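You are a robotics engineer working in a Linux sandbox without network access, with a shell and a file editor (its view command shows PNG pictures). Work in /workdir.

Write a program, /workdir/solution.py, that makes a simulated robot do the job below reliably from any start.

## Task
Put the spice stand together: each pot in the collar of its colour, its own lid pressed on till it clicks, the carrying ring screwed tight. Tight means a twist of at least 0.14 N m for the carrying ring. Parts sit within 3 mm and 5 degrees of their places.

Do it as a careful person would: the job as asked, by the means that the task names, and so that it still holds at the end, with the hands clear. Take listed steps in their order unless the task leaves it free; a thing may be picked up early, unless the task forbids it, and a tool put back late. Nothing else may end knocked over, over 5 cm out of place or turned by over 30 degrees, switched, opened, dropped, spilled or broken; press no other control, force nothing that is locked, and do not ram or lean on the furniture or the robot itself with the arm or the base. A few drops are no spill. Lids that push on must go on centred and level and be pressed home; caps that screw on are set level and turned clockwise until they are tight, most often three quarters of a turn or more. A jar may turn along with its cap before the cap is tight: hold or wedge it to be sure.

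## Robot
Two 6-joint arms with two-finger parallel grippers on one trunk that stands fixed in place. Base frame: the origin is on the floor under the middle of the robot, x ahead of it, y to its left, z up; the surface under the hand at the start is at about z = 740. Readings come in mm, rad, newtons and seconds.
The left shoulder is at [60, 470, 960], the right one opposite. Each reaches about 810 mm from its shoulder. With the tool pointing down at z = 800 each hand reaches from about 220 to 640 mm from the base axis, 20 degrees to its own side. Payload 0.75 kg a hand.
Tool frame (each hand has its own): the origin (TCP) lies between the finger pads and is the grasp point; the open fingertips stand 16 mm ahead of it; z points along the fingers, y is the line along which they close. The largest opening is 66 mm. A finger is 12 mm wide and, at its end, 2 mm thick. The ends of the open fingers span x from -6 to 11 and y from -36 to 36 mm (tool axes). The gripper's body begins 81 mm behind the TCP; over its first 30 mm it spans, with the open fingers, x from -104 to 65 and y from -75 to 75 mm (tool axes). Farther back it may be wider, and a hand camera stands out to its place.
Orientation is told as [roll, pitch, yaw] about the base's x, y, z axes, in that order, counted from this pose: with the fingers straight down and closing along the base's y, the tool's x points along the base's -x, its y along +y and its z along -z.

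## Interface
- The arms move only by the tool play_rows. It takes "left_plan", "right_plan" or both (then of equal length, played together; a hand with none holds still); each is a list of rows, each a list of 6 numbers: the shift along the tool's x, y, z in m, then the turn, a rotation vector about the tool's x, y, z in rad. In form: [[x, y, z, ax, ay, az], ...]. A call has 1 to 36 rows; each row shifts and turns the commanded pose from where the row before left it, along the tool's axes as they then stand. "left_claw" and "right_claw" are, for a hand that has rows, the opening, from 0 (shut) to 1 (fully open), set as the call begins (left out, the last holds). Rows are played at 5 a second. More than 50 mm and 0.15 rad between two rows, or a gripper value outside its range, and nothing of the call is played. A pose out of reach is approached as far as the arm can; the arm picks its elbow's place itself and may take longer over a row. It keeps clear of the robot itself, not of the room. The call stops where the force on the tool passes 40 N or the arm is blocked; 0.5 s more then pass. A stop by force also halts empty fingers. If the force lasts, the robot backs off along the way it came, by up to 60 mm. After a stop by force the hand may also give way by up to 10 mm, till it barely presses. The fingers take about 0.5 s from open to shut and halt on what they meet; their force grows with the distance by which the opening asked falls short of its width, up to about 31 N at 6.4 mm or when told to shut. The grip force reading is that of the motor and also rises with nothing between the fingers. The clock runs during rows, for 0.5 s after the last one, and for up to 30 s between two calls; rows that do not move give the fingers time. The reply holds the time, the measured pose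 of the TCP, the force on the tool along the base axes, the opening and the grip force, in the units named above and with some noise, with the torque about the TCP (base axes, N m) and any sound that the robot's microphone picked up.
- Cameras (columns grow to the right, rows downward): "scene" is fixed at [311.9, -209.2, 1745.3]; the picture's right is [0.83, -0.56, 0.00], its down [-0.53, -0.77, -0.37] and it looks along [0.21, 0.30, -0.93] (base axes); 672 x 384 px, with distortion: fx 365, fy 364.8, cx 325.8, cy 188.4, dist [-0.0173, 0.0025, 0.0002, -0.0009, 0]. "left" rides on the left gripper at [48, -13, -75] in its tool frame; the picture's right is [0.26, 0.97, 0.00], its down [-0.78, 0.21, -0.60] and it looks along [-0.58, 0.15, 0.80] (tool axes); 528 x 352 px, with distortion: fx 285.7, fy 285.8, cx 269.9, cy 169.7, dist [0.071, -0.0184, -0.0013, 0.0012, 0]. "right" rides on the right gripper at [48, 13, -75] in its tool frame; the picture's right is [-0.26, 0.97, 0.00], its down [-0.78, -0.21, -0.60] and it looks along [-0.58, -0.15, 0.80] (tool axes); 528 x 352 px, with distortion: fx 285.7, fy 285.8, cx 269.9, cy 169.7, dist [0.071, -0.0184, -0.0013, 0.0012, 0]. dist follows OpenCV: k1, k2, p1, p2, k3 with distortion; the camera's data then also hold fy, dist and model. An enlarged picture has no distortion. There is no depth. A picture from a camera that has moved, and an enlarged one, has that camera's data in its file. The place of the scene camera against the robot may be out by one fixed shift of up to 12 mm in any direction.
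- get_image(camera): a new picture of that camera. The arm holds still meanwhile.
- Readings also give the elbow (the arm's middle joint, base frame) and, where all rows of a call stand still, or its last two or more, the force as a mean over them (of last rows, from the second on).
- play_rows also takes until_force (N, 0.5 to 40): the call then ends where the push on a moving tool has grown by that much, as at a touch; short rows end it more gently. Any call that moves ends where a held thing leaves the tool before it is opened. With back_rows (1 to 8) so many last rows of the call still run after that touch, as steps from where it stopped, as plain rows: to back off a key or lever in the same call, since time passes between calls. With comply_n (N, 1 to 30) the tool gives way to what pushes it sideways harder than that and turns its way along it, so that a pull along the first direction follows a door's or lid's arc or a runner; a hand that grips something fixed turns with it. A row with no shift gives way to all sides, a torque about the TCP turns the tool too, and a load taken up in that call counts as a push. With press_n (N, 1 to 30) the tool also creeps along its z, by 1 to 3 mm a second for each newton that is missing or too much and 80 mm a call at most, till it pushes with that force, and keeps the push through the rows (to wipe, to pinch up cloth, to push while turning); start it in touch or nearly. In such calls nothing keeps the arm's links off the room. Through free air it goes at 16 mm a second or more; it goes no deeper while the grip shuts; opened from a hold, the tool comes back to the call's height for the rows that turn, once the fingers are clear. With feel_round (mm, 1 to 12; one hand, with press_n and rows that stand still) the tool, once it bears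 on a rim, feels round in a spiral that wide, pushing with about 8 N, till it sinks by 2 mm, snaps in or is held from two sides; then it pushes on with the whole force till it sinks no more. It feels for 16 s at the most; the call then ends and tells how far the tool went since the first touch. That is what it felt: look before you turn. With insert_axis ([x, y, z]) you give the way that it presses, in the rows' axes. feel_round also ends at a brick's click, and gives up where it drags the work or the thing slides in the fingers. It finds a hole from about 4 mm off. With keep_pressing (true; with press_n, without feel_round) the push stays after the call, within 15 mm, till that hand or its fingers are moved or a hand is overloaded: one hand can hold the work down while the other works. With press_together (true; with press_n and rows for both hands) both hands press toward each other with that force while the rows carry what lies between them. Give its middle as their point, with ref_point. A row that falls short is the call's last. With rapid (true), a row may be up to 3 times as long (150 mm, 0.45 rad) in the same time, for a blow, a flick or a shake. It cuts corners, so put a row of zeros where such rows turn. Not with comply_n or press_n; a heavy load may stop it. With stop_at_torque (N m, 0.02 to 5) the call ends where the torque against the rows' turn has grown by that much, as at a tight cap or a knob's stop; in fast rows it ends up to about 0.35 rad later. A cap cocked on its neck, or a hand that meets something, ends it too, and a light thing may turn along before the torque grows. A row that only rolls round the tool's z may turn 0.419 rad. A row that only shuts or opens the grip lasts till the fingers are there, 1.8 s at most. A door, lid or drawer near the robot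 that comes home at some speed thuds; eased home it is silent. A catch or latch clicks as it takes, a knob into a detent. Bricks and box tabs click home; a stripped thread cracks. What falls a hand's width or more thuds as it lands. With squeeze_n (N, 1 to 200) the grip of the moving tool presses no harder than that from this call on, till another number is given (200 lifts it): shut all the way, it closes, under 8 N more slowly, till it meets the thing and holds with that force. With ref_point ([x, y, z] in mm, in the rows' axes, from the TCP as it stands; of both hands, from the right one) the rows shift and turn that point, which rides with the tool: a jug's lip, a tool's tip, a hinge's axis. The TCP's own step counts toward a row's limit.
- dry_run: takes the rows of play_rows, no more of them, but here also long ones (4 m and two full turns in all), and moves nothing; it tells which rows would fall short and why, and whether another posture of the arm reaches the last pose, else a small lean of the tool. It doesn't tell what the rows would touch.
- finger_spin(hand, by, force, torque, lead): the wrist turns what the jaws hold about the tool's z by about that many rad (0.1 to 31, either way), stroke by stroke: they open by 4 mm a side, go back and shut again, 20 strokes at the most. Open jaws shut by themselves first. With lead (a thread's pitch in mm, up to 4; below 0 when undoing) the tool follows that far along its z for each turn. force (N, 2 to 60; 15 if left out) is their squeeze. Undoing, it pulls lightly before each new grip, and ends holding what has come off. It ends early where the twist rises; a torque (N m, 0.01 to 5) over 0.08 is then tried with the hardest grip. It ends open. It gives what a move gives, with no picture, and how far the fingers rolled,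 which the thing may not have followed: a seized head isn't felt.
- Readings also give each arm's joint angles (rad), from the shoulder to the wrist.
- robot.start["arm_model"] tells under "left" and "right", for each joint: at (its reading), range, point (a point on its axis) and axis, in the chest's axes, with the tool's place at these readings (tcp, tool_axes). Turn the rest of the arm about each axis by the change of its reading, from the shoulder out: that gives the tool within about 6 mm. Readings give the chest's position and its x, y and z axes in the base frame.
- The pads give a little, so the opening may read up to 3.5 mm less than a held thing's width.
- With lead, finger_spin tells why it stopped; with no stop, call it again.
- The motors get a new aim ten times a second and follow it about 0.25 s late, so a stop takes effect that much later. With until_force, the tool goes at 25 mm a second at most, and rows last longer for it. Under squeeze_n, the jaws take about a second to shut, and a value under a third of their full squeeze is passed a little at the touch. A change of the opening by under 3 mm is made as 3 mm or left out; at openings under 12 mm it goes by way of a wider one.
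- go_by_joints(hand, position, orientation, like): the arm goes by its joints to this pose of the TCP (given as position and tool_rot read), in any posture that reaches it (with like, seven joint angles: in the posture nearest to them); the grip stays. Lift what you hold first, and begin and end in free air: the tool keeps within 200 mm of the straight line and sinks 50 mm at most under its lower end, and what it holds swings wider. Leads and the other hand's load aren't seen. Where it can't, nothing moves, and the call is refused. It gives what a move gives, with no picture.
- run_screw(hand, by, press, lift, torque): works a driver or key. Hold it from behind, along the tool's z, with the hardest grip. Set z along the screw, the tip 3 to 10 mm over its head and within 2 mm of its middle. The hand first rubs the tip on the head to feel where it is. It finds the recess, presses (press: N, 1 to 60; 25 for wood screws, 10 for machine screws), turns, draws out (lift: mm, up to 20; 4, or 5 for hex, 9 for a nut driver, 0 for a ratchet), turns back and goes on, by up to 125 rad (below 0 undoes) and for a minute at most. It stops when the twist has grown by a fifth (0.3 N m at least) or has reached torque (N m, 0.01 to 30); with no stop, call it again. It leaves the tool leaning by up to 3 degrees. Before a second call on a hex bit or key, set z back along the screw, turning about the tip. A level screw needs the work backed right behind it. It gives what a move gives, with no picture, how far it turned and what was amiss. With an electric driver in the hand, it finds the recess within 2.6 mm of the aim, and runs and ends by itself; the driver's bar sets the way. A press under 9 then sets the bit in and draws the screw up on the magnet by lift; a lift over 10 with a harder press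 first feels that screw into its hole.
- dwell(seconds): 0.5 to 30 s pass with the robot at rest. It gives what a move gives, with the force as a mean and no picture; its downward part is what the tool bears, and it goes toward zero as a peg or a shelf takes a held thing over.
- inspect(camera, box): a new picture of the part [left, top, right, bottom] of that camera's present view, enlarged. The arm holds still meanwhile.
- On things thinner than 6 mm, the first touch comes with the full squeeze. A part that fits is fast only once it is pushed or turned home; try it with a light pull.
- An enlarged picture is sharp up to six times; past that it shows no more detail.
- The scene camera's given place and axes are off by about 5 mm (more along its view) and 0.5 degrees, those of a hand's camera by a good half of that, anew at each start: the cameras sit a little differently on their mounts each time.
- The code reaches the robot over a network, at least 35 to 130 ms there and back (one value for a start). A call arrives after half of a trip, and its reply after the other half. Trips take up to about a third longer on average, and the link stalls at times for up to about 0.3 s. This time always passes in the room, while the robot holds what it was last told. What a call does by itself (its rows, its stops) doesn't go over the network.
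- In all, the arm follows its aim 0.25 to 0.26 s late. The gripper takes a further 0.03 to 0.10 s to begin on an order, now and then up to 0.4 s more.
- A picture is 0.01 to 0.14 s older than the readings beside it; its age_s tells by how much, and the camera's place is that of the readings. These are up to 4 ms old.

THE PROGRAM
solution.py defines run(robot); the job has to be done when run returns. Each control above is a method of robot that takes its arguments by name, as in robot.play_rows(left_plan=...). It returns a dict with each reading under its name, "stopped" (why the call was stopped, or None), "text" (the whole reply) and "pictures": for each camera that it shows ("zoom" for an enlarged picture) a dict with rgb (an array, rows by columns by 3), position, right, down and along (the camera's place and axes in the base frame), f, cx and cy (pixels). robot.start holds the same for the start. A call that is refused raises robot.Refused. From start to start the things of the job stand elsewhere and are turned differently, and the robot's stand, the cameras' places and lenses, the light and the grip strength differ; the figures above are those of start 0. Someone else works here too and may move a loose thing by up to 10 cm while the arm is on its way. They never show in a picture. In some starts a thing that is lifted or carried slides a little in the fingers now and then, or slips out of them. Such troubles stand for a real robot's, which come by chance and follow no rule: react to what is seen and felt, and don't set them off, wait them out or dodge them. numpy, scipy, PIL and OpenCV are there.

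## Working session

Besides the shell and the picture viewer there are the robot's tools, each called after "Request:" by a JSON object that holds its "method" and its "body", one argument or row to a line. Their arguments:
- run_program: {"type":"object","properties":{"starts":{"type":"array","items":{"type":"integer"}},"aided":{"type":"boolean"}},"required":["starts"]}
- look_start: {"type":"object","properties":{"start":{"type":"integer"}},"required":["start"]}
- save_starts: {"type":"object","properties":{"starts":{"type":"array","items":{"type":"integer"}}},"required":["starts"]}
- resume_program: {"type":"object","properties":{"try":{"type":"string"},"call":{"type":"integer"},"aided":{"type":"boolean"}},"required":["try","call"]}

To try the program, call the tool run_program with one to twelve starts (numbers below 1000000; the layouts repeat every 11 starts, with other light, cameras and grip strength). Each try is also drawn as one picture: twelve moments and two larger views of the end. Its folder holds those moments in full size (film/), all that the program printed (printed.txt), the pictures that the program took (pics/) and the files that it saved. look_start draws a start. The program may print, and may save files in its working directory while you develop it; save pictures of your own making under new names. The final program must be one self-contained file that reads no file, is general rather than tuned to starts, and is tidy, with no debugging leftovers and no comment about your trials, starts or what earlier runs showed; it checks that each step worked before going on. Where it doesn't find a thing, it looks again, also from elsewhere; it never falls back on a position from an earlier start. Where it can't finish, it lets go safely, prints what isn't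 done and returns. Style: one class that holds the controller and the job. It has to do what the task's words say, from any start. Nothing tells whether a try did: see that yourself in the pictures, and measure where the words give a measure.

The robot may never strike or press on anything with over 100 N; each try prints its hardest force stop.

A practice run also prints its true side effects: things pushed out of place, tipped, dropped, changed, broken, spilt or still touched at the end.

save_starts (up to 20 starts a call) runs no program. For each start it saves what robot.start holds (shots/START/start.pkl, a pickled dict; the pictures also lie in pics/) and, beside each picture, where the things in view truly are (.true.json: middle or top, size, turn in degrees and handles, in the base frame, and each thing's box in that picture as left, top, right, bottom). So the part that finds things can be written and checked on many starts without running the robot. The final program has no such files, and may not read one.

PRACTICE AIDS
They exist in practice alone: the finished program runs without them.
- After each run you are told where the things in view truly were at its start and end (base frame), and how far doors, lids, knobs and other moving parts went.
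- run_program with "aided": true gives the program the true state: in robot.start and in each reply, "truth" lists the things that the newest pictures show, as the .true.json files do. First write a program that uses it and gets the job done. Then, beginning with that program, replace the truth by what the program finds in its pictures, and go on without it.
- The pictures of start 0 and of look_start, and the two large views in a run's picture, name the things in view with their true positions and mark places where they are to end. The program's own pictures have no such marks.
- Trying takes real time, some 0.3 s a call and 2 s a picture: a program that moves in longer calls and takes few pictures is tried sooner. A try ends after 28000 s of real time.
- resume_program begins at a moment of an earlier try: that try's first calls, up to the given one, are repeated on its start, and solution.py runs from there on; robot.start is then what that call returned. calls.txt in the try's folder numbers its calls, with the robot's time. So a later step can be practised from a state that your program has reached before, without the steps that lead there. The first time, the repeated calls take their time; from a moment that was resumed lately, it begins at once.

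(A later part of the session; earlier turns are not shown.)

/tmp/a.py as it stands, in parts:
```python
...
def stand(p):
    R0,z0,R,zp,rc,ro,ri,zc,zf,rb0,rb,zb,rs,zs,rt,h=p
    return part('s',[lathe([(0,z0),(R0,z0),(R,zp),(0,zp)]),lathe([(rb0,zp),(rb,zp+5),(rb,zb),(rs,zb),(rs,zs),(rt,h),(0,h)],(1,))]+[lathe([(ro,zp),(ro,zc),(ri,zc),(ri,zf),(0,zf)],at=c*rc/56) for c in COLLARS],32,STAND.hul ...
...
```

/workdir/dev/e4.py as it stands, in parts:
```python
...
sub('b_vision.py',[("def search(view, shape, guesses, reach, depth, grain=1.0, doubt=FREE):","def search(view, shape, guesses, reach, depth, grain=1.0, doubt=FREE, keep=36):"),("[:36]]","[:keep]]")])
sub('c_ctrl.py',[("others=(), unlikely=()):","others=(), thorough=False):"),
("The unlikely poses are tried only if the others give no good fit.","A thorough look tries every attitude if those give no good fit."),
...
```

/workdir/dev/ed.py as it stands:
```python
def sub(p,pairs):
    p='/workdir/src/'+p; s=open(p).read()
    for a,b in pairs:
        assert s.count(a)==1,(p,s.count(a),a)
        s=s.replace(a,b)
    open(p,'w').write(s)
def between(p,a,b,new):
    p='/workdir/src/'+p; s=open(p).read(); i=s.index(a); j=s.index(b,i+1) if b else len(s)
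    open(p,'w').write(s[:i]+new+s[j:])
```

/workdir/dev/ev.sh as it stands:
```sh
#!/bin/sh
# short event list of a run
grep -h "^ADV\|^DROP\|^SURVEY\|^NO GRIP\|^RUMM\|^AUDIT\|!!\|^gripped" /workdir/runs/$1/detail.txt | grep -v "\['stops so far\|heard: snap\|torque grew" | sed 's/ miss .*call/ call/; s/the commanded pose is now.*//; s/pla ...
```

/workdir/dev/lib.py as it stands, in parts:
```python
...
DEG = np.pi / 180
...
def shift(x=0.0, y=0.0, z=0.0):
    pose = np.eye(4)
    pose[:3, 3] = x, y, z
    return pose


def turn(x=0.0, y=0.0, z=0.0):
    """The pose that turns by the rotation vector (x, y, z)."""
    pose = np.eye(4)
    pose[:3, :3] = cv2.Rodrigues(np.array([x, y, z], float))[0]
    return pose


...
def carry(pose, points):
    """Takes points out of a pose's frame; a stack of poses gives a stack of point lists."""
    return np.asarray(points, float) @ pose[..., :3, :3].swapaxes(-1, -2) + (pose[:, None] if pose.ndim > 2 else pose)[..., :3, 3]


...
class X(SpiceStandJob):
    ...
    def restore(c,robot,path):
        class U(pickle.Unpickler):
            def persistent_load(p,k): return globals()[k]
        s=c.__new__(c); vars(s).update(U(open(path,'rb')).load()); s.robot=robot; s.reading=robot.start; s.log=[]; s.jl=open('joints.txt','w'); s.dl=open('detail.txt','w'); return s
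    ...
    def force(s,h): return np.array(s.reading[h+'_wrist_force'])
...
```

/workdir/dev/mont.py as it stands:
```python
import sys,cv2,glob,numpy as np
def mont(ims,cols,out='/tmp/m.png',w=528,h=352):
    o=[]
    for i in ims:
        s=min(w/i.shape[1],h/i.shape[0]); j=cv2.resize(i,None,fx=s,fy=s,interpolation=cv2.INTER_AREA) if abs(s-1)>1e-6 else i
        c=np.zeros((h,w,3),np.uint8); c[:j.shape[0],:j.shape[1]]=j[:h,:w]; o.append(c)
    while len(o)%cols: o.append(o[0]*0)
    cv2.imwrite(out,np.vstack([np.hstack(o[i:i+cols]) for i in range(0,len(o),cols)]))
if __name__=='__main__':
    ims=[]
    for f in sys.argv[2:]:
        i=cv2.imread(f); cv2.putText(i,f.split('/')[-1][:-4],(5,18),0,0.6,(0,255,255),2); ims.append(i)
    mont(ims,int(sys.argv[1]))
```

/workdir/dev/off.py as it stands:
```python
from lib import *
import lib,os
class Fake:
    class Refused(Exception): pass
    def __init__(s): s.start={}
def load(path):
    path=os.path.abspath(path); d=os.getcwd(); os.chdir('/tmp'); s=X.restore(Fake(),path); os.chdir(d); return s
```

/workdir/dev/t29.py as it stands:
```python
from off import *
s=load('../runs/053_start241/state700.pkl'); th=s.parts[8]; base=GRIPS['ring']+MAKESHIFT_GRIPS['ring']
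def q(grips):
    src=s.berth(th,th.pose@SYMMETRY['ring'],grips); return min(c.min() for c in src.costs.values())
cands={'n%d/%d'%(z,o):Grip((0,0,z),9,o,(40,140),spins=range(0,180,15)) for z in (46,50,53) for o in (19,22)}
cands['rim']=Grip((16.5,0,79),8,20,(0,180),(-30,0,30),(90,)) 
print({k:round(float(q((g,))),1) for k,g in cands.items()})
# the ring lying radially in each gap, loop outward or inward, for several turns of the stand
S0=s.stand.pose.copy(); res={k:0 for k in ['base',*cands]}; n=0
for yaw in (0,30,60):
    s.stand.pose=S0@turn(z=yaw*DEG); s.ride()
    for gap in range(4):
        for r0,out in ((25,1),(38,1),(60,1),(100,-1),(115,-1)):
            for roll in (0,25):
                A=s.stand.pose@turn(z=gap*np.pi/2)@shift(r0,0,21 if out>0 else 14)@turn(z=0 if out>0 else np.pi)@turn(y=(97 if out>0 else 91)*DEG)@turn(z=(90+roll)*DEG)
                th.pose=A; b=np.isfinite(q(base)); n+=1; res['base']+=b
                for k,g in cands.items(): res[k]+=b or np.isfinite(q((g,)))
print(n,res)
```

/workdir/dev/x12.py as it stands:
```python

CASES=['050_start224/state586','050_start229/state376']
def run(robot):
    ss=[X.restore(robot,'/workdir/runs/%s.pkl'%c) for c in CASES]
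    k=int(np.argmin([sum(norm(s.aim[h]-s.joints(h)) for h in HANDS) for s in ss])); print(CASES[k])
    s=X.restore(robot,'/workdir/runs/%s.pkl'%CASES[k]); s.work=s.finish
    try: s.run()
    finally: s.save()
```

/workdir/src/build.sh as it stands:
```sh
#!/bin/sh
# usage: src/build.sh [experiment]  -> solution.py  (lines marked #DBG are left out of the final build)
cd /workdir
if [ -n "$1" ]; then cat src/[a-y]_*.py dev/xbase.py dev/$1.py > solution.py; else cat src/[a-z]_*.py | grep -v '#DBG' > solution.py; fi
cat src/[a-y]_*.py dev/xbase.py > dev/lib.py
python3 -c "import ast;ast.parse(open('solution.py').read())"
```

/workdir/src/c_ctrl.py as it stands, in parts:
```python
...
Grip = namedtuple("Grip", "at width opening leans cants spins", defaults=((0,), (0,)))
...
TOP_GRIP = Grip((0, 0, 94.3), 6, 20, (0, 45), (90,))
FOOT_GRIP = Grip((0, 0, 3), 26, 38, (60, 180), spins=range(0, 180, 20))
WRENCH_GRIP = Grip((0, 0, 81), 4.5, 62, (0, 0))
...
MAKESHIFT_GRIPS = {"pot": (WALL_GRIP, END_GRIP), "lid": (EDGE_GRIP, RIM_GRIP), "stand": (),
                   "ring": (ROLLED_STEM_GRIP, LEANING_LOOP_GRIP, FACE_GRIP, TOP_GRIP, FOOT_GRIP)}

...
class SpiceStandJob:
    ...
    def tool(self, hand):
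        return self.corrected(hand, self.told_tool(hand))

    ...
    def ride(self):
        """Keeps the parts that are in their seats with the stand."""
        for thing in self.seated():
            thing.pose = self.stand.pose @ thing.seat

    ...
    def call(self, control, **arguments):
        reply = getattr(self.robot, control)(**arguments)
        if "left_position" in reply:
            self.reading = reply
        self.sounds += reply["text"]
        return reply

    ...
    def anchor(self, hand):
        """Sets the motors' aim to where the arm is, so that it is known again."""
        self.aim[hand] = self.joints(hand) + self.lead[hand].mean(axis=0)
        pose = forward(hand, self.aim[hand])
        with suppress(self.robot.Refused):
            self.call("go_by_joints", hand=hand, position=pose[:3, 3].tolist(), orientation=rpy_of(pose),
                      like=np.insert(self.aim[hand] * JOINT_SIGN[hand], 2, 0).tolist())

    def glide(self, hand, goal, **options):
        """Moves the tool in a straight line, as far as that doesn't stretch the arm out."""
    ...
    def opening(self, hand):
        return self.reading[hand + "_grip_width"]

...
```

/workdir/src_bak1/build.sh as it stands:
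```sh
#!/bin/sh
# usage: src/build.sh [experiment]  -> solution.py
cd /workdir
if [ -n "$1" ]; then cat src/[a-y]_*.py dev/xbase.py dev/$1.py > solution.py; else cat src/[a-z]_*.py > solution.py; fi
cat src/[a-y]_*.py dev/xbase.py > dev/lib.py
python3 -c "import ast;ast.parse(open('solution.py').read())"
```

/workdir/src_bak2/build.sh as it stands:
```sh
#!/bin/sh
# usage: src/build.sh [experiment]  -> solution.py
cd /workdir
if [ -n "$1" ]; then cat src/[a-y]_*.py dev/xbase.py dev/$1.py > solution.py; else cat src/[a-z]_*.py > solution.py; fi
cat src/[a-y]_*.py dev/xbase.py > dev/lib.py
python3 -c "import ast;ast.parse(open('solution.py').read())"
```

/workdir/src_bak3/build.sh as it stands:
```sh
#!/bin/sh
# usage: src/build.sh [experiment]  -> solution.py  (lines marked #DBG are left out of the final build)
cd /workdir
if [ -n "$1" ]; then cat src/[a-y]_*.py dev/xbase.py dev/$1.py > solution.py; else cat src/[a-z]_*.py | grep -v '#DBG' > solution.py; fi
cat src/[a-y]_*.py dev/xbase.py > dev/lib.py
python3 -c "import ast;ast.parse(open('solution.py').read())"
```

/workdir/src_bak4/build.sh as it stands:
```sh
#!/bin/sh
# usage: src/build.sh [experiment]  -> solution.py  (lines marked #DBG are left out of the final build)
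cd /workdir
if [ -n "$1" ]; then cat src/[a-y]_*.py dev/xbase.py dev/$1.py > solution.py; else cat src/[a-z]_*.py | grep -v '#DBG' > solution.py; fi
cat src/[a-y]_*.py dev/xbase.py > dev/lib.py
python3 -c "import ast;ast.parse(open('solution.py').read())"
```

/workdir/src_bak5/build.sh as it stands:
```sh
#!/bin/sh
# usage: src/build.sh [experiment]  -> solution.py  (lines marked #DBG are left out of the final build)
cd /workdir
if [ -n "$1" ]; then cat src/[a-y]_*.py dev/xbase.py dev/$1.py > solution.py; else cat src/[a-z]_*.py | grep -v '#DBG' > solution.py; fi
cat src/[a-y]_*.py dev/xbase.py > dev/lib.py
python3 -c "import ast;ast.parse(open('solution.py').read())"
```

```bash
cd /workdir/dev && python3 - <<'E'
s=open('t29.py').read()
a=s.index("cands={"); b=s.index("print({k")
s=s[:a]+"""cands={'neck':Grip((0,0,50),9,20,(40,140),spins=range(0,180,20)),'side':Grip((0,15.9,78.4),7,19,(30,150),(-30,0,30),(90,)),'side3':Grip((0,15.9,78.4),7,19,(30,150),(-25,0,25),(65,90,115))}
"""+s[b:]
s+="""
# the ring lying on the board close to the stand, in any heading
rng=np.random.default_rng(0); res={k:0 for k in ['base',*cands]}; n=0
while n<150:
    s.stand.pose=S0@turn(z=rng.uniform(0,6.3)); s.ride(); a=rng.uniform(0,6.3); r=rng.uniform(90,170)
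    A=turn(z=rng.uniform(0,6.3))@turn(x=95.4*DEG); c=carry(A,th.shape.hull); m=carry(A,th.shape.middle)
    th.pose=shift(S0[0,3]+r*np.cos(a)-m[0],S0[1,3]+r*np.sin(a)-m[1],750-c[:,2].min())@A
    P=carry(th.pose,np.vstack([th.shape.hull,[(0,0,z) for z in range(0,90,10)]]))
    if norm(P[:,:2]-S0[:2,3],axis=1).min()<92 or P[:,0].max()>s.back_line: continue
    b=np.isfinite(q(base)); n+=1; res['base']+=b
    for k,g in cands.items(): res[k]+=b or np.isfinite(q((g,)))
print(n,res)
"""
open('t29.py','w').write(s)
E
python3 t29.py
```

```text
{'neck': inf, 'side': 3.7, 'side3': 4.6}
120 {'base': np.int64(113), 'neck': np.int64(115), 'side': np.int64(118), 'side3': np.int64(118)}
150 {'base': np.int64(141), 'neck': np.int64(142), 'side': np.int64(144), 'side3': np.int64(144)}
```

```bash
cd /workdir/dev && python3 - <<'E'
from ed import *
sub('c_ctrl.py',[("FOOT_GRIP = Grip(","SIDE_GRIP = Grip((0, 15.9, 78.4), 7, 19, (30, 150), (-30, 0, 30), (90,))\nFOOT_GRIP = Grip("),
("FACE_GRIP, TOP_GRIP, FOOT_GRIP)}","FACE_GRIP, TOP_GRIP, SIDE_GRIP, FOOT_GRIP)}")])
E
cd .. && sed -i "s#^CASES=.*#CASES=['053_start241/state528']#" dev/x12.py && src/build.sh x12
```

```text
(no output)
```

Request:
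{"method": "resume_program", "body": {
  "try": "053_start241",
  "call": 528,
  "aided": true
}}

```text
start 241: the program ran to its end; ended at 3308 s after 617 calls; force stops 0; side effects: none; picture: runs/054_start241/film.png
truly, at the start (base frame, mm): round spice stand middle [539.0, 115.0, 766.0], turned -94.0 degrees; red spice pot middle [685.0, 129.0, 769.0], turned -101.0 degrees; green spice pot middle [639.0, 295.0, 769.0], turned 63.0 degrees; blue spice pot middle [594.0, -108.0, 769.0], turned -92.0 degrees; white spice pot middle [540.0, 461.0, 769.0], turned 80.0 degrees; red pot lid middle [422.0, 401.0, 764.0], turned 105.0 degrees; green pot lid middle [486.0, -50.0, 764.0], turned -23.0 degrees; blue pot lid middle [472.0, 294.0, 764.0], turned -25.0 degrees; white pot lid middle [443.0, -219.0, 764.0], turned -134.0 degrees; carrying ring middle [654.0, -149.0, 759.0], turned -24.0 degrees; grey felt board middle [549.0, 139.0, 750.0], turned -92.0 degrees
truly, at the end (base frame, mm): round spice stand middle [529.0, 124.0, 766.0], turned -88.0 degrees; red spice pot middle [567.0, 165.0, 777.0], turned -173.0 degrees; green spice pot middle [570.0, 86.0, 777.0], turned 28.0 degrees; blue spice pot middle [491.0, 83.0, 777.0], turned -29.0 degrees; white spice pot middle [487.0, 162.0, 777.0], turned 51.0 degrees; red pot lid middle [567.0, 165.0, 805.0], turned -44.0 degrees; green pot lid middle [570.0, 86.0, 805.0], turned 34.0 degrees; blue pot lid middle [491.0, 83.0, 805.0], turned -96.0 degrees; white pot lid middle [487.0, 162.0, 805.0], turned -72.0 degrees; carrying ring middle [605.0, 135.0, 766.0], turned 107.0 degrees
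053_start241/state528
   !! 621 play_rows 1367.4 ['stopped in row 8 (left hand): the held thing left the tool; the commanded pose is now the measured one']
   !! 733 play_rows 1811.6 ['stopped in row 4 (left hand): the held thing left the tool; the commanded pose is now the measured one']
   !! 822 play_rows 2142.1 ['stopped in row 8 (left hand): the held thing left the tool; the commanded pose is now the measured one']
ADV ring FAILED  #841 2204
Not in place: ring
```

```bash
cd /workdir && cp final_v1.py solution.py; sh dev/ev.sh 054_start241; grep -n -A14 "gripped ring left SIDE" runs/054_start241/detail.txt | cut -c1-150
```

```text
SURVEY #606 rounds 23 visited ['r-', 'r-', 'r+'] lost: []
gripped ring left SIDE at 97 cost 53.7 tilt 28 w 6.3 call 620
   !! 621  1367.4 ['stopped in row 8 (left hand): the held thing left the tool; 
ADV ring FAILED  #606 1367
SURVEY #716 rounds 26 visited ['r-', 'r-', 'r-', 'r-', 'r-', 'r+'] lost: []
gripped ring left SIDE at 96 cost 54.3 tilt 28 w 6.3 call 732
   !! 733  1811.6 ['stopped in row 4 (left hand): the held thing left the tool; 
ADV ring FAILED  #716 1812
SURVEY #805 rounds 21 visited ['r+'] lost: []
gripped ring left SIDE at 96 cost 54.4 tilt 28 w 6.3 call 821
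   !! 822  2142.1 ['stopped in row 8 (left hand): the held thing left the tool; 
ADV ring FAILED  #805 2142
SURVEY #841 rounds 2 visited ['r+'] lost: []
NO GRIP ring 858
ADV ring FAILED  #841 2204
SURVEY #945 rounds 25 visited ['r-', 'r-', 'r-', 'r-', 'r+'] lost: []
NO GRIP ring 956
ADV ring FAILED  #945 2598
SURVEY #1029 rounds 22 visited ['r-', 'r+'] lost: []
NO GRIP ring 1044
ADV ring FAILED  #1029 2936
SURVEY #1124 rounds 24 visited ['r-', 'r-', 'r-', 'r+'] lost: []
AUDIT True 1144
37:gripped ring left SIDE at 97 cost 53.7 tilt 28 w 6.3 miss [2.5 0.1 2.8] [-0.5 -0.7  0.1] F [ 8.  -5.7  7.5] call 620
38-   !! 621 play_rows 1367.4 ['stopped in row 8 (left hand): the held thing left the tool; the commanded pose is now the measured one']
39-ADV ring FAILED  #606 1367
40-checkpoint 625
41-   t9 #628 s <locate stand 0.75 e1719 [-4.   3.1 -0.9] tilt 0.2
42-   cand ring False 10s [(38, [261.0, -122.0, 802.0], 3), (31, [166.0, -292.0, 793.0], 8), (28, [665.0, -492.0, 786.0], 13)]
43-   cand ring True 5s [(65, [594.0, 124.0, 771.0], 96), (28, [569.0, 90.0, 807.0], 69), (27, [577.0, 85.0, 790.0], 26), (25, [465.0, 21.0, 831.0], 3
44-   cand ring False 10s [(32, [319.0, 483.0, 728.0], 104)]
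45-   cand ring True 6s [(46, [588.0, 118.0, 777.0], 86), (27, [582.0, 89.0, 788.0], 18), (24, [466.0, 22.0, 829.0], 30), (20, [568.0, 95.0, 812.0], 6
46-   cand ring False 18s []
47-   cand ring True 14s [(42, [596.0, 126.0, 769.0], 94), (29, [468.0, 215.0, 822.0], 10), (27, [536.0, 146.0, 819.0], 22), (27, [486.0, 211.0, 813.0
48-   cand ring False 16s []
49-   cand ring True 14s [(24, [417.0, 201.0, 826.0], 28)]
50-   cand ring False 18s []
51-   cand ring True 12s []
--
84:gripped ring left SIDE at 96 cost 54.3 tilt 28 w 6.3 miss [1.6 0.6 4.9] [-0.3 -0.4  0.1] F [10.4 -7.3  2.2] call 732
85-   !! 733 play_rows 1811.6 ['stopped in row 4 (left hand): the held thing left the tool; the commanded pose is now the measured one']
86-ADV ring FAILED  #716 1812
87-checkpoint 737
88-   t23 #740 s <locate stand 0.76 e1720 [-4.3  2.5 -1.1] tilt 0.2
89-   cand ring False 9s [(35, [263.0, -124.0, 801.0], 3)]
90-   cand ring True 5s [(40, [563.0, 119.0, 803.0], 134), (28, [601.0, 150.0, 764.0], 99), (27, [584.0, 134.0, 790.0], 98), (27, [558.0, 75.0, 819.0]
91-   cand ring False 9s [(32, [241.0, -410.0, 797.0], 13), (31, [570.0, -393.0, 781.0], 1), (27, [292.0, 430.0, 774.0], 95), (23, [516.0, -294.0, 761
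92-   cand ring True 5s [(57, [587.0, 130.0, 776.0], 95), (26, [486.0, 39.0, 809.0], 34), (24, [570.0, 92.0, 797.0], 21), (23, [594.0, 144.0, 775.0], 
93-   cand ring False 18s []
94-   cand ring True 14s [(38, [524.0, 155.0, 827.0], 23), (36, [476.0, 215.0, 814.0], 2), (25, [484.0, 212.0, 807.0], 9), (24, [589.0, 136.0, 766.0],
95-   cand ring False 16s []
96-   cand ring True 13s [(18, [425.0, 215.0, 802.0], 46), (17, [440.0, 177.0, 777.0], 107)]
97-   cand ring False 17s []
98-   cand ring True 11s []
--
116:gripped ring left SIDE at 96 cost 54.4 tilt 28 w 6.3 miss [2.  2.8 4.1] [-0.  -0.2  0.2] F [-1.8 -0.4 10.2] call 821
117-   !! 822 play_rows 2142.1 ['stopped in row 8 (left hand): the held thing left the tool; the commanded pose is now the measured one']
118-ADV ring FAILED  #805 2142
119-checkpoint 826
120-   t27 #829 s <locate stand 0.55 e911 [-2.1  7.7 -6.6] tilt 1.0
121-      surprise 3.6 True stand [-6.1  3.4 -0. ] [-0.  -0.   2.3]
122-   cand ring False 9s []
123-   cand ring True 5s [(91, [593.0, 157.0, 755.0], 95), (90, [583.0, 147.0, 770.0], 96), (33, [446.0, 130.0, 767.0], 67), (26, [474.0, 29.0, 832.0]
124-   t28 #841 l <locate ring 0.72 e151 [-6.4 -7.6 10.2] tilt 95.4
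125-   visited ring [593, 157, 755] True
126-SURVEY #841 rounds 2 visited ['r+'] lost: []
127-collars ['white', 'red', 'green', 'blue'] [[3.0, 1.0, -5.0], [37.0, -16.0, -21.0], [-15.0, 22.0, -7.0], [-22.0, -7.0, 30.0]]
128-    ring True [586.3 149.6 764.4] tilt 95 [] []
129-   t29 #843 l <locate ring 0.75 e161 [ 0.  -0.  -0.7] tilt 95.2
130-   t30 #846 l <grip ring 0.81 e91 [-0.3  0.1  1.3] tilt 95.2
```

```bash
cd /workdir && awk '($1>=612 && $1<=625)||($1>=726&&$1<=736)||($1>=814&&$1<=825)||($1>=845&&$1<=858)' runs/054_start241/joints.txt | sed 's/aim.* p / p /' | cut -c1-170; grep "<grip ring\|^gripped" runs/054_start241/detail.txt | cut -c1-100
```

```text
612 1355.5 l glide<settle<grip<grip<take<advance<adva  p [618.8 131.5 806.6] F [-10.6   6.8   0.9] M [-11. -11.  -2.] w 19.1
613 1357.0 l glide<settle<grip<grip<take<advance<adva  p [631.1 123.4 784.6] F [-2.8  1.3  3.7] M [ 5. 15.  2.] w 19.1
614 1358.4 l glide<settle<grip<grip<take<advance<adva  p [630.3 123.8 782.9] F [10.3 -8.   7.3] M [-22. -16.   3.] w 18.5
615 1359.3 l glide<settle<grip<grip<take<advance<adva  p [629.8 126.1 783.4] F [-7.2  4.4  3.7] M [-13. -25.   1.] w 18.8
616 1360.3 l glide<settle<grip<grip<take<advance<adva  p [630.3 125.6 782.1] F [ 4.3 -4.2  7.8] M [ 3. 22.  5.] w 18.8
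617 1361.3 l glide<settle<grip<grip<take<advance<adva  p [630.2 126.  782.1] F [-1.6  0.3  6.4] M [-18. -23.   7.] w 18.5
618 1362.2 l glide<settle<grip<grip<take<advance<adva  p [629.9 127.1 781.5] F [10.3 -7.6 10.3] M [ 0. 18.  5.] w 18.5
619 1363.2 l glide<settle<grip<grip<take<advance<adva  p [630.8 126.7 780.6] F [ 5.  -4.9  9.5] M [-1. 23. -2.] w 18.8
620 1364.9 l wait<grip<grip<take<advance<advance<asse  p [632.3 127.  781.3] F [ 8.  -5.7  7.5] M [ 7.  3. 10.] w 6.3
621 1367.4 l glide<lift<advance<advance<assemble<fini  p [631.1 132.4 833.5] F [ 6.7 -4.2  1.1] M [ 6. 17.  0.] w 0.0
622 1369.8 l wait<let_go<unload<assemble<finish  p [631.6 132.3 833.4] F [ 6.8 -4.1  0.9] M [ 7. 14.  3.] w 19.1
623 1371.2 l glide<let_go<unload<assemble<finish  p [622.5 138.1 861.2] F [13.6 -8.9 -0.9] M [5. 8. 0.] w 19.1
624 1372.4 l glide<let_go<unload<assemble<finish  p [605.8 147.  876.7] F [12.5 -7.7 -1.2] M [ 8. 16.  2.] w 19.1
625 1373.2 l wait<step_done<assemble<finish  p [605.7 147.  876.8] F [12.9 -6.7 -1.6] M [ 5. 17.  0.] w 19.1
726 1802.5 l glide<settle<grip<grip<take<advance<adva  p [626.5 135.8 783.8] F [-9.8  4.   5.1] M [ -9. -11.  -1.] w 19.1
727 1803.7 l glide<settle<grip<grip<take<advance<adva  p [626.6 136.  783.6] F [ 4.6 -6.   8.4] M [-6. 22.  6.] w 18.8
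728 1804.7 l glide<settle<grip<grip<take<advance<adva  p [626.5 135.9 783.6] F [ 0.3 -2.3  9.2] M [-12.  -6.   4.] w 18.8
729 1805.6 l glide<settle<grip<grip<take<advance<adva  p [626.5 136.  783.5] F [ 1.4 -2.1 10.7] M [-29. -12.   5.] w 18.5
730 1806.6 l glide<settle<grip<grip<take<advance<adva  p [626.6 136.1 783.4] F [-9.   4.2  8.3] M [-14.  -9.   1.] w 18.8
731 1808.0 l glide<settle<grip<grip<take<advance<adva  p [626.6 136.1 782.7] F [ 13.1 -10.5   2.2] M [ 7.  8. 11.] w 18.8
732 1809.7 l wait<grip<grip<take<advance<advance<asse  p [626.9 136.9 784.3] F [10.4 -7.3  2.2] M [ -4. -11.  -2.] w 6.3
733 1811.6 l glide<lift<advance<advance<assemble<fini  p [623.1 143.  810.6] F [ 4.4 -2.8  0.2] M [ 3. 14.  2.] w 0.0
734 1813.8 l wait<let_go<unload<assemble<finish  p [624.  142.8 812.2] F [-2.9  1.7 -0.9] M [-13. -11.  -6.] w 19.1
735 1815.0 l glide<let_go<unload<assemble<finish  p [608.3 149.1 811.8] F [10.9 -8.4 -3.6] M [-5. -8. -1.] w 19.1
736 1816.4 l glide<let_go<unload<assemble<finish  p [590.4 156.  839.3] F [10.5 -6.4 -2.6] M [14.  8.  3.] w 19.1
814 2131.9 l glide<settle<grip<grip<take<advance<adva  p [621.  143.7 783.9] F [ 3.1 -4.7  8.4] M [-29. -14.  -1.] w 18.8
815 2132.9 l glide<settle<grip<grip<take<advance<adva  p [620.9 143.9 783.9] F [10.4 -8.9  8.1] M [-16. -16.   4.] w 18.8
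816 2133.8 l glide<settle<grip<grip<take<advance<adva  p [620.2 145.5 783.9] F [ 6.2 -6.9  7.6] M [-25. -19.   3.] w 18.5
817 2134.9 l glide<settle<grip<grip<take<advance<adva  p [620.2 146.4 783.9] F [ 6.3 -6.4 10.9] M [-16. -13.   7.] w 18.8
818 2135.9 l glide<settle<grip<grip<take<advance<adva  p [620.1 146.6 783.9] F [ 5.  -5.6  8.2] M [-24. -13.   2.] w 18.8
819 2136.9 l glide<settle<grip<grip<take<advance<adva  p [619.4 148.1 783.8] F [-2.4 -0.5  8.2] M [-18. -22.   2.] w 18.8
820 2137.8 l glide<settle<grip<grip<take<advance<adva  p [619.6 148.2 783.3] F [ 5.3 -5.7 11.2] M [-6. 22.  9.] w 18.8
821 2139.6 l wait<grip<grip<take<advance<advance<asse  p [621.9 149.8 783.9] F [-1.8 -0.4 10.2] M [-13. -17.   1.] w 6.3
822 2142.1 l glide<lift<advance<advance<assemble<fini  p [617.1 160.2 826.6] F [-4.7  3.9  0. ] M [-14.  -9.   0.] w 0.0
823 2144.1 l wait<let_go<unload<assemble<finish  p [616.9 160.6 826.7] F [-5.   3.4 -0.2] M [-10.  -9.   2.] w 19.1
824 2145.2 l glide<let_go<unload<assemble<finish  p [602.3 167.7 828. ] F [10.9 -6.9 -3.3] M [-10.  -9.   1.] w 19.1
825 2146.6 l glide<let_go<unload<assemble<finish  p [584.6 169.7 859.5] F [10.5 -6.5 -2.3] M [3. 4. 2.] w 19.1
845 2186.2 l travel<grip<grip<take<advance<advance<as  p [587.  171.3 823.7] F [-2.8  3.2  2.3] M [ 5. 15.  7.] w 18.8
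847 2188.0 l glide<settle<grip<grip<take<advance<adva  p [604.7 170.4 806.1] F [-11.4   5.5   1.4] M [ -1. -12.  -2.] w 18.8
848 2189.5 l glide<settle<grip<grip<take<advance<adva  p [600.5 165.7 804.8] F [12.6 -6.8 -2.1] M [4. 8. 1.] w 18.8
849 2191.9 l glide<settle<grip<grip<take<advance<adva  p [613.  168.7 780.7] F [-10.2   7.    2.6] M [4. 7. 5.] w 18.8
850 2193.1 l glide<settle<grip<grip<take<advance<adva  p [612.2 165.1 780.1] F [ 3.1 -1.4  3. ] M [ 4. 16.  4.] w 18.8
851 2194.0 l glide<settle<grip<grip<take<advance<adva  p [612.3 165.6 779.7] F [ 3.5 -3.6  4.9] M [1. 8. 0.] w 18.8
852 2195.0 l edge_over<settle<grip<grip<take<advance<  p [611.5 169.9 776.2] F [ 6.3 -3.   5.4] M [-11.  10.  -1.] w 18.5
853 2196.0 l edge_over<settle<grip<grip<take<advance<  p [611.  171.1 775.9] F [-8.9  5.5  2.2] M [ -8. -10.  -7.] w 18.8
854 2196.9 l glide<settle<grip<grip<take<advance<adva  p [610.8 166.4 777.9] F [-9.4  5.1  2.4] M [-4. -9.  2.] w 18.8
855 2198.7 l wait<grip<grip<take<advance<advance<asse  p [610.6 166.  777.8] F [-9.1  7.   2.4] M [-12. -10.  -1.] w 0.0
856 2201.1 l wait<let_go<grip<grip<take<advance<advan  p [610.3 167.  778. ] F [-3.4  2.3  0.5] M [-15. -10.  -2.] w 19.1
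857 2202.4 l glide<let_go<grip<grip<take<advance<adva  p [602.3 167.5 800.7] F [11.2 -7.  -3.7] M [ -6. -14.  -6.] w 19.1
858 2203.7 l glide<let_go<grip<grip<take<advance<adva  p [583.5 171.5 822.7] F [11.  -6.8 -2.9] M [ 6. 15.  7.] w 19.1
   t8 #611 l <grip ring 0.72 e71 [-0.4 -0.1  1.2] tilt 97.1
gripped ring left SIDE at 97 cost 53.7 tilt 28 w 6.3 miss [2.5 0.1 2.8] [-0.5 -0.7  0.1] F [ 8.  -5.
   t22 #721 l <grip ring 0.77 e85 [ 0.1 -0.3  0.2] tilt 96.2
gripped ring left SIDE at 96 cost 54.3 tilt 28 w 6.3 miss [1.6 0.6 4.9] [-0.3 -0.4  0.1] F [10.4 -7.
   t26 #810 l <grip ring 0.76 e78 [0.  0.1 0.5] tilt 95.9
gripped ring left SIDE at 96 cost 54.4 tilt 28 w 6.3 miss [2.  2.8 4.1] [-0.  -0.2  0.2] F [-1.8 -0.
   t30 #846 l <grip ring 0.81 e91 [-0.3  0.1  1.3] tilt 95.2
   t42 #950 l <grip ring 0.79 e80 [-0.8 -0.3  0.3] tilt 94.5
   t48 #1034 l <grip ring 0.82 e101 [-0.2 -0.1  0.4] tilt 95.7
```

```bash
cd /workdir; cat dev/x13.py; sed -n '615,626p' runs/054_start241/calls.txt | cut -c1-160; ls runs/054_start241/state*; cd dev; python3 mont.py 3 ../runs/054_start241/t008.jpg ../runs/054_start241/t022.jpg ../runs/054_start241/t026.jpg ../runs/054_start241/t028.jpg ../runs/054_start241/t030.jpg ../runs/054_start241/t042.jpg
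```

```text
def run(robot):
    s=X.restore(robot,'/workdir/runs/046_start202/state307.pkl'); h='right'; s.held={}
    s.p=lambda *a,**k:None
    s.anchor(h); q0=s.joints(h); q0[1]-=0.12; q0[4]+=0.12
    def at(e):
        q=q0.copy(); d=e-q[2]; q[2]=e; q[1]-=d/2; q[4]-=d/2; return q
    def go(e,rate):
        a=s.aim[h]; b=s.leading(h,at(e)); n=int(abs(b[2]-a[2])/rate)+1
        ok=s.drive(h,list(np.linspace(a,b,n+1)[1:]),pace=45,rest=2)
        return ok
    s.drive(h,list(np.linspace(s.aim[h],at(0.6),10)[1:]))
    for e in (0.35,0.42,0.5,0.58,0.66,0.75):
        out=[]
        for rate in (0.03,0.06,0.1,0.19):
            for k in range(2):
                if go(e,0.03): break
            a=go(e+0.38,rate); ta=s.joints(h)[2]
            for k in range(2):
                if go(e+0.38,0.03): break
            b=go(e,rate); out.append('%.2f: in %s out %s'%(rate,'ok' if a else 'STOP','ok' if b else 'STOP'))
        print('e=%.2f'%e,out,s.tool(h)[:3,3].round())
615 1359.3 s play_rows
616 1360.3 s play_rows
617 1361.3 s play_rows
618 1362.2 s play_rows
619 1363.2 s play_rows
620 1364.9 s play_rows
621 1367.4 s play_rows
622 1369.8 s play_rows
623 1371.2 s play_rows
624 1372.4 s play_rows
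625 1373.2 s play_rows
626 1376.6 s play_rows
runs/054_start241/state1045.pkl
runs/054_start241/state529.pkl
runs/054_start241/state625.pkl
runs/054_start241/state737.pkl
runs/054_start241/state826.pkl
runs/054_start241/state859.pkl
runs/054_start241/state957.pkl
```

View /tmp/m.png

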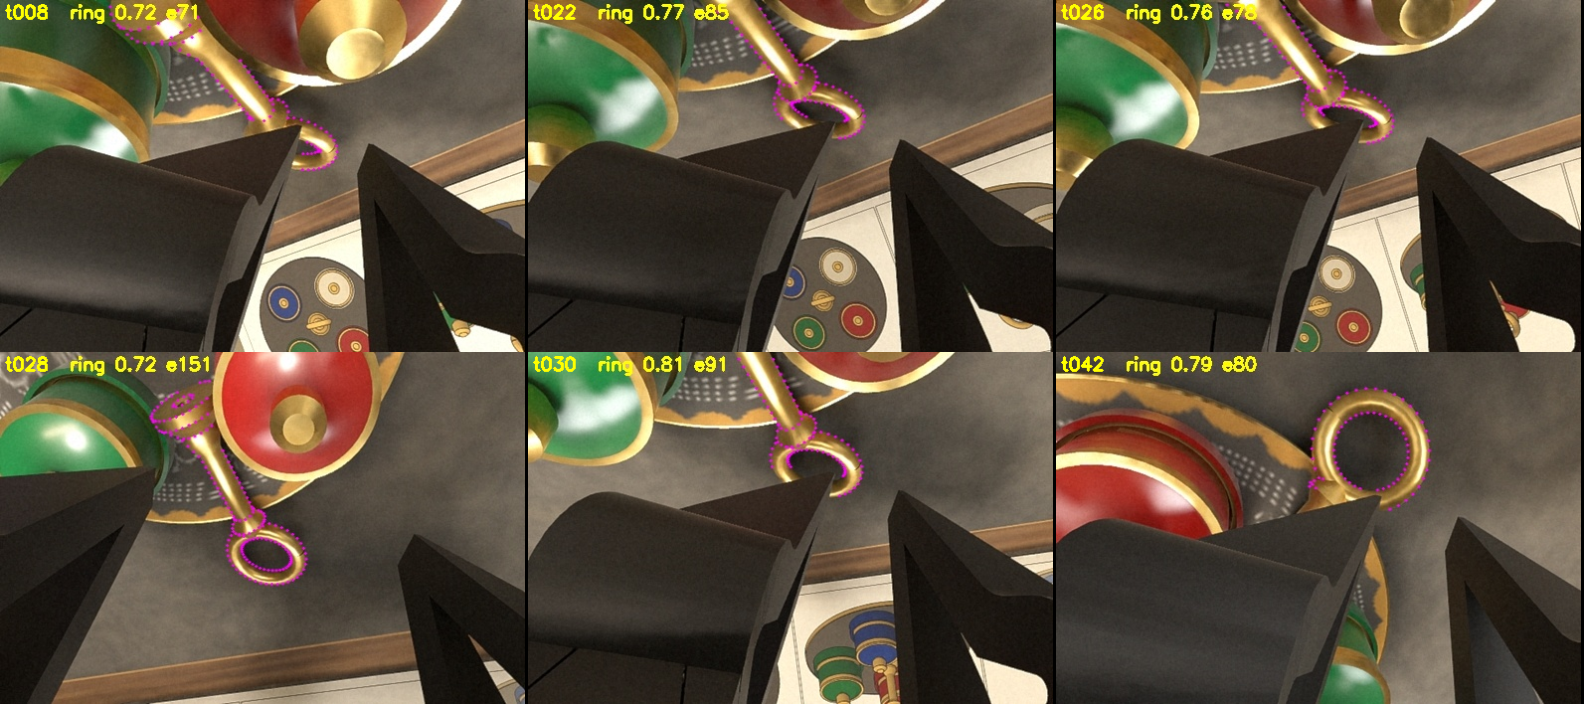

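```bash
cd /workdir && cat > dev/x14.py <<'E'

def run(robot):
    s=X.restore(robot,'/workdir/runs/054_start241/state625.pkl'); h='left'; s.held={}
    s.anchor(h); start=s.tool(h)
    for k in range(10):
        r=s.call('get_image',camera=h); cv2.imwrite('lift%02d.jpg'%k,r['pictures'][h]['rgb'][:,:,::-1])
        t=s.truth['carrying ring']; print(k,s.tool(h)[:3,3],s.force(h),s.opening(h),t['centre'],t['tilt'],t['yaw'],s.truth['round spice stand']['centre'])
        s.glide(h,shift(z=8*(k+1))@start,pace=4)
E
src/build.sh x14
```

```text
(no output)
```

Request:
{"method": "resume_program", "body": {
  "try": "054_start241",
  "call": 620,
  "aided": true
}}

```text
start 241: the program ran to its end; ended at 1389 s after 21 calls; force stops 0; side effects: none; picture: runs/055_start241/film.png
truly, at the start (base frame, mm): round spice stand middle [539.0, 115.0, 766.0], turned -94.0 degrees; red spice pot middle [685.0, 129.0, 769.0], turned -101.0 degrees; green spice pot middle [639.0, 295.0, 769.0], turned 63.0 degrees; blue spice pot middle [594.0, -108.0, 769.0], turned -92.0 degrees; white spice pot middle [540.0, 461.0, 769.0], turned 80.0 degrees; red pot lid middle [422.0, 401.0, 764.0], turned 105.0 degrees; green pot lid middle [486.0, -50.0, 764.0], turned -23.0 degrees; blue pot lid middle [472.0, 294.0, 764.0], turned -25.0 degrees; white pot lid middle [443.0, -219.0, 764.0], turned -134.0 degrees; carrying ring middle [654.0, -149.0, 759.0], turned -24.0 degrees; grey felt board middle [549.0, 139.0, 750.0], turned -92.0 degrees
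truly, at the end (base frame, mm): round spice stand middle [510.0, 138.0, 766.0], turned -95.0 degrees; red spice pot middle [553.0, 174.0, 777.0], turned -179.0 degrees; green spice pot middle [547.0, 95.0, 777.0], turned 21.0 degrees; blue spice pot middle [467.0, 102.0, 777.0], turned -36.0 degrees; white spice pot middle [474.0, 180.0, 777.0], turned 44.0 degrees; red pot lid middle [553.0, 174.0, 805.0], turned -51.0 degrees; green pot lid middle [547.0, 95.0, 805.0], turned 27.0 degrees; blue pot lid middle [467.0, 102.0, 805.0], turned -103.0 degrees; white pot lid middle [474.0, 180.0, 805.0], turned -79.0 degrees; carrying ring middle [591.0, 125.0, 766.0], turned 77.0 degrees; grey felt board middle [548.0, 139.0, 750.0], turned -92.0 degrees; leaflet middle [837.0, 158.0, 873.0], turned -93.0 degrees
0 [632.7 126.9 781.4] [-3.1  1.5  4.2] 6.3 [596.0, 124.0, 765.0] 98 76.0 [512.0, 137.0, 766.0]
1 [631.2 129.5 782.1] [ 6.6 -2.1 -1.7] 6.3 [595.0, 126.0, 765.0] 97 78.0 [511.0, 137.0, 766.0]
2 [629.  129.7 783.8] [13.3 -7.  -4.6] 6.3 [593.0, 126.0, 767.0] 96 78.0 [510.0, 138.0, 766.0]
   !! 632 play_rows 1372.1 ['stopped in row 9 (left hand): the held thing left the tool; the commanded pose is now the measured one']
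3 [629.8 125.3 802. ] [ 6.7 -4.6  1. ] 0.0 [591.0, 125.0, 766.0] 95 77.0 [510.0, 138.0, 766.0]
4 [634.6 123.8 831.4] [11.2 -7.5 -3. ] 0.0 [591.0, 125.0, 766.0] 95 77.0 [510.0, 138.0, 766.0]
5 [634.4 127.2 831.5] [-6.3  4.5  1.5] 0.0 [591.0, 125.0, 766.0] 95 77.0 [510.0, 138.0, 766.0]
6 [634.  127.5 831.1] [-0.7  1.1  1.2] 0.0 [591.0, 125.0, 766.0] 95 77.0 [510.0, 138.0, 766.0]
7 [633.3 125.9 846.5] [ 4.6 -3.8 -3. ] 0.0 [591.0, 125.0, 766.0] 95 77.0 [510.0, 138.0, 766.0]
8 [633.  128.1 848.5] [-7.8  5.   0.3] 0.0 [591.0, 125.0, 766.0] 95 77.0 [510.0, 138.0, 766.0]
9 [631.9 127.6 853.9] [ 0.2 -1.1 -4.1] 0.0 [591.0, 125.0, 766.0] 95 77.0 [510.0, 138.0, 766.0]
```

```bash
cd /workdir && cp final_v1.py solution.py; cd dev; python3 mont.py 3 ../runs/055_start241/lift0[0-8].jpg
```

```text
(no output)
```

View /tmp/m.png

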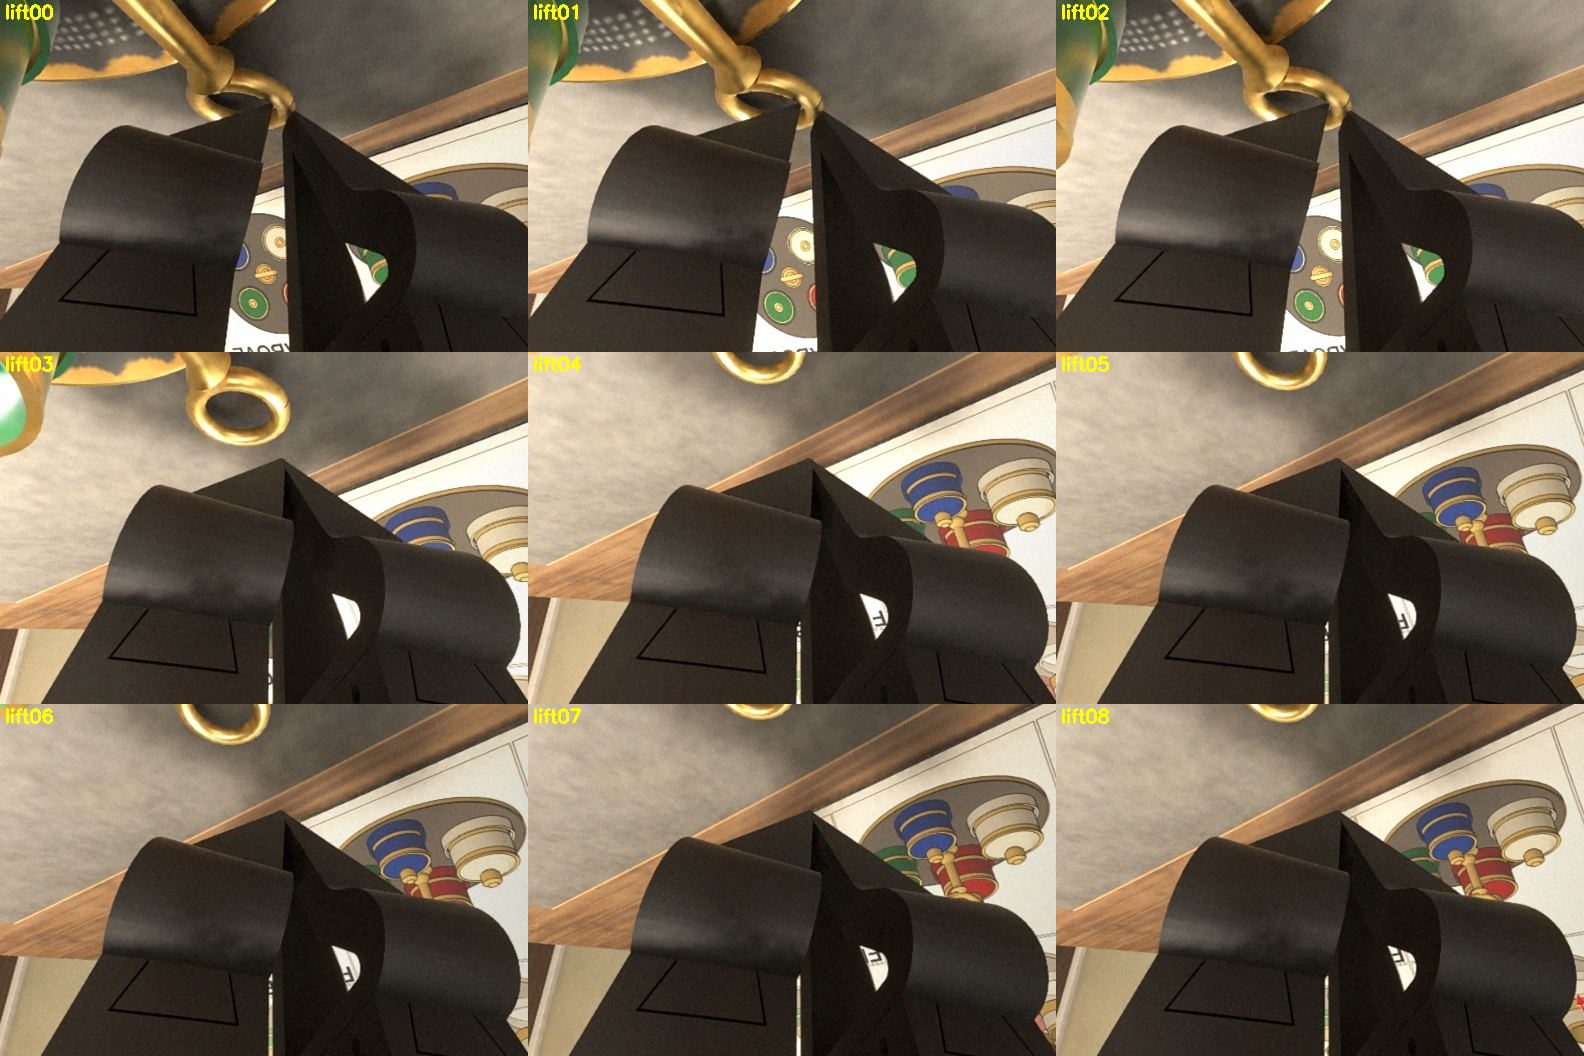

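```bash
cd /workdir && cp src_bak5/*.py src/; for d in runs/044_* runs/050_* runs/051_* runs/053_* runs/038_*; do sh dev/ev.sh $(basename $d) | awk -v d=$(basename $d) '/^gripped/{g=$0} /left the tool/{getline n; if (n !~ /^DROP/) print d, $2, "|", substr(g,9), "|", substr(n,1,30)}'; done; echo; cat runs/0{38,44,50,51,52,53}_*/detail.txt | grep "^gripped" | sed 's/^gripped //; s/^\(red\|green\|blue\|white\) //' | awk '{print $1,$3}' | sort | uniq -c
```

```text
044_start115 69 | blue lid left KNOB at 0 cost 3.0 tilt 25 w 13.8 call 66 | ADV blue lid FAILED  #58 126
044_start115 270 | red pot left POT at 0 cost 17.9 tilt 50 w 46.8 call 267 | ADV red pot FAILED  #259 449
044_start132 90 | white pot left POT at 0 cost 2.7 tilt 15 w 47.3 call 89 | ADV white pot FAILED  #79 160
044_start133 264 | blue lid left KNOB at 0 cost 0.8 tilt 5 w 13.6 call 263 | ADV blue lid FAILED  #255 408
044_start134 447 | white lid left KNOB at 9 cost 2.7 tilt 7 w 13.7 call 446 | ADV white lid FAILED  #437 689
044_start135 580 | ring right TOP at 85 cost 52.4 tilt 25 w 8.8 call 577 | ADV ring FAILED  #567 918
044_start136 69 | red lid left KNOB at 0 cost 3.4 tilt 30 w 13.7 call 66 | ADV red lid FAILED  #58 120
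044_start136 262 | red pot left POT at 0 cost 2.0 tilt 5 w 47.2 call 261 | ADV red pot FAILED  #249 403
044_start136 291 | red pot left POT at 0 cost 2.0 tilt 5 w 47.2 call 290 | ADV red pot FAILED  #282 445
044_start136 468 | white lid right KNOB at 0 cost 7.5 tilt 5 w 14.0 call 467 | ADV white lid FAILED  #457 676
044_start136 663 | ring right STEM at 95 cost 29.6 tilt 8 w 7.9 call 662 | ADV ring FAILED  #649 931
044_start138 423 | green lid right KNOB at 18 cost 5.6 tilt 27 w 13.7 call 420 | ADV green lid FAILED  #408 592
050_start220 638 | ring left LOOP at 0 cost 1.9 tilt 1 w 38.4 call 623 | ADV ring FAILED  #613 910
050_start222 674 | red lid left FLANGE at 133 cost 22.2 tilt 38 w 47.2 call 673 | ADV red lid FAILED  #661 1216
050_start224 264 | white pot left POT at 0 cost 1.9 tilt 5 w 46.8 call 263 | ADV white pot FAILED  #254 404
050_start224 405 | red pot left POT at 32 cost 3.8 tilt 14 w 47.2 call 404 | ADV red pot FAILED  #389 598
050_start224 698 | green lid right KNOB at 1 cost 5.9 tilt 35 w 13.6 call 695 | ADV green lid FAILED  #685 110
051_start224 640 | white lid right FLANGE at 134 cost 22.4 tilt 39 w 47.6 call 637 | ADV white lid FAILED  #625 940
053_start234 650 | ring left LOOP at 0 cost 2.1 tilt 0 w 38.1 call 649 | ADV ring FAILED  #638 1011
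053_start236 411 | red lid left KNOB at 17 cost 1.2 tilt 17 w 13.9 call 410 | ADV red lid FAILED  #401 632
053_start237 451 | ring right STEM at 101 cost 29.8 tilt 7 w 8.3 call 450 | ADV ring FAILED  #438 640
053_start238 158 | white pot left POT at 0 cost 1.8 tilt 5 w 47.0 call 157 | ADV white pot FAILED  #147 263
038_start112 139 | red pot left POT at 0 cost 1.9 tilt 0 w 47.2 call 138 | ADV red pot FAILED  #129 213
038_start112 309 | green lid left KNOB at 0 cost 1.6 tilt 15 w 13.9 call 306 | ADV green lid FAILED  #295 457
038_start114 399 | green lid right KNOB at 0 cost 5.5 tilt 40 w 13.9 call 398 | ADV green lid FAILED  #388 574
038_start120 312 | white lid right KNOB at 0 cost 7.5 tilt 5 w 13.4 call 309 | ADV white lid FAILED  #300 442

      2 lid EDGE
     15 lid FLANGE
    276 lid KNOB
      1 lid RIM
    239 pot POT
      1 ring FOOT
      1 ring LEANING_LOOP
     63 ring LOOP
     95 ring STEM
      7 ring TOP
    101 stand STUD
```

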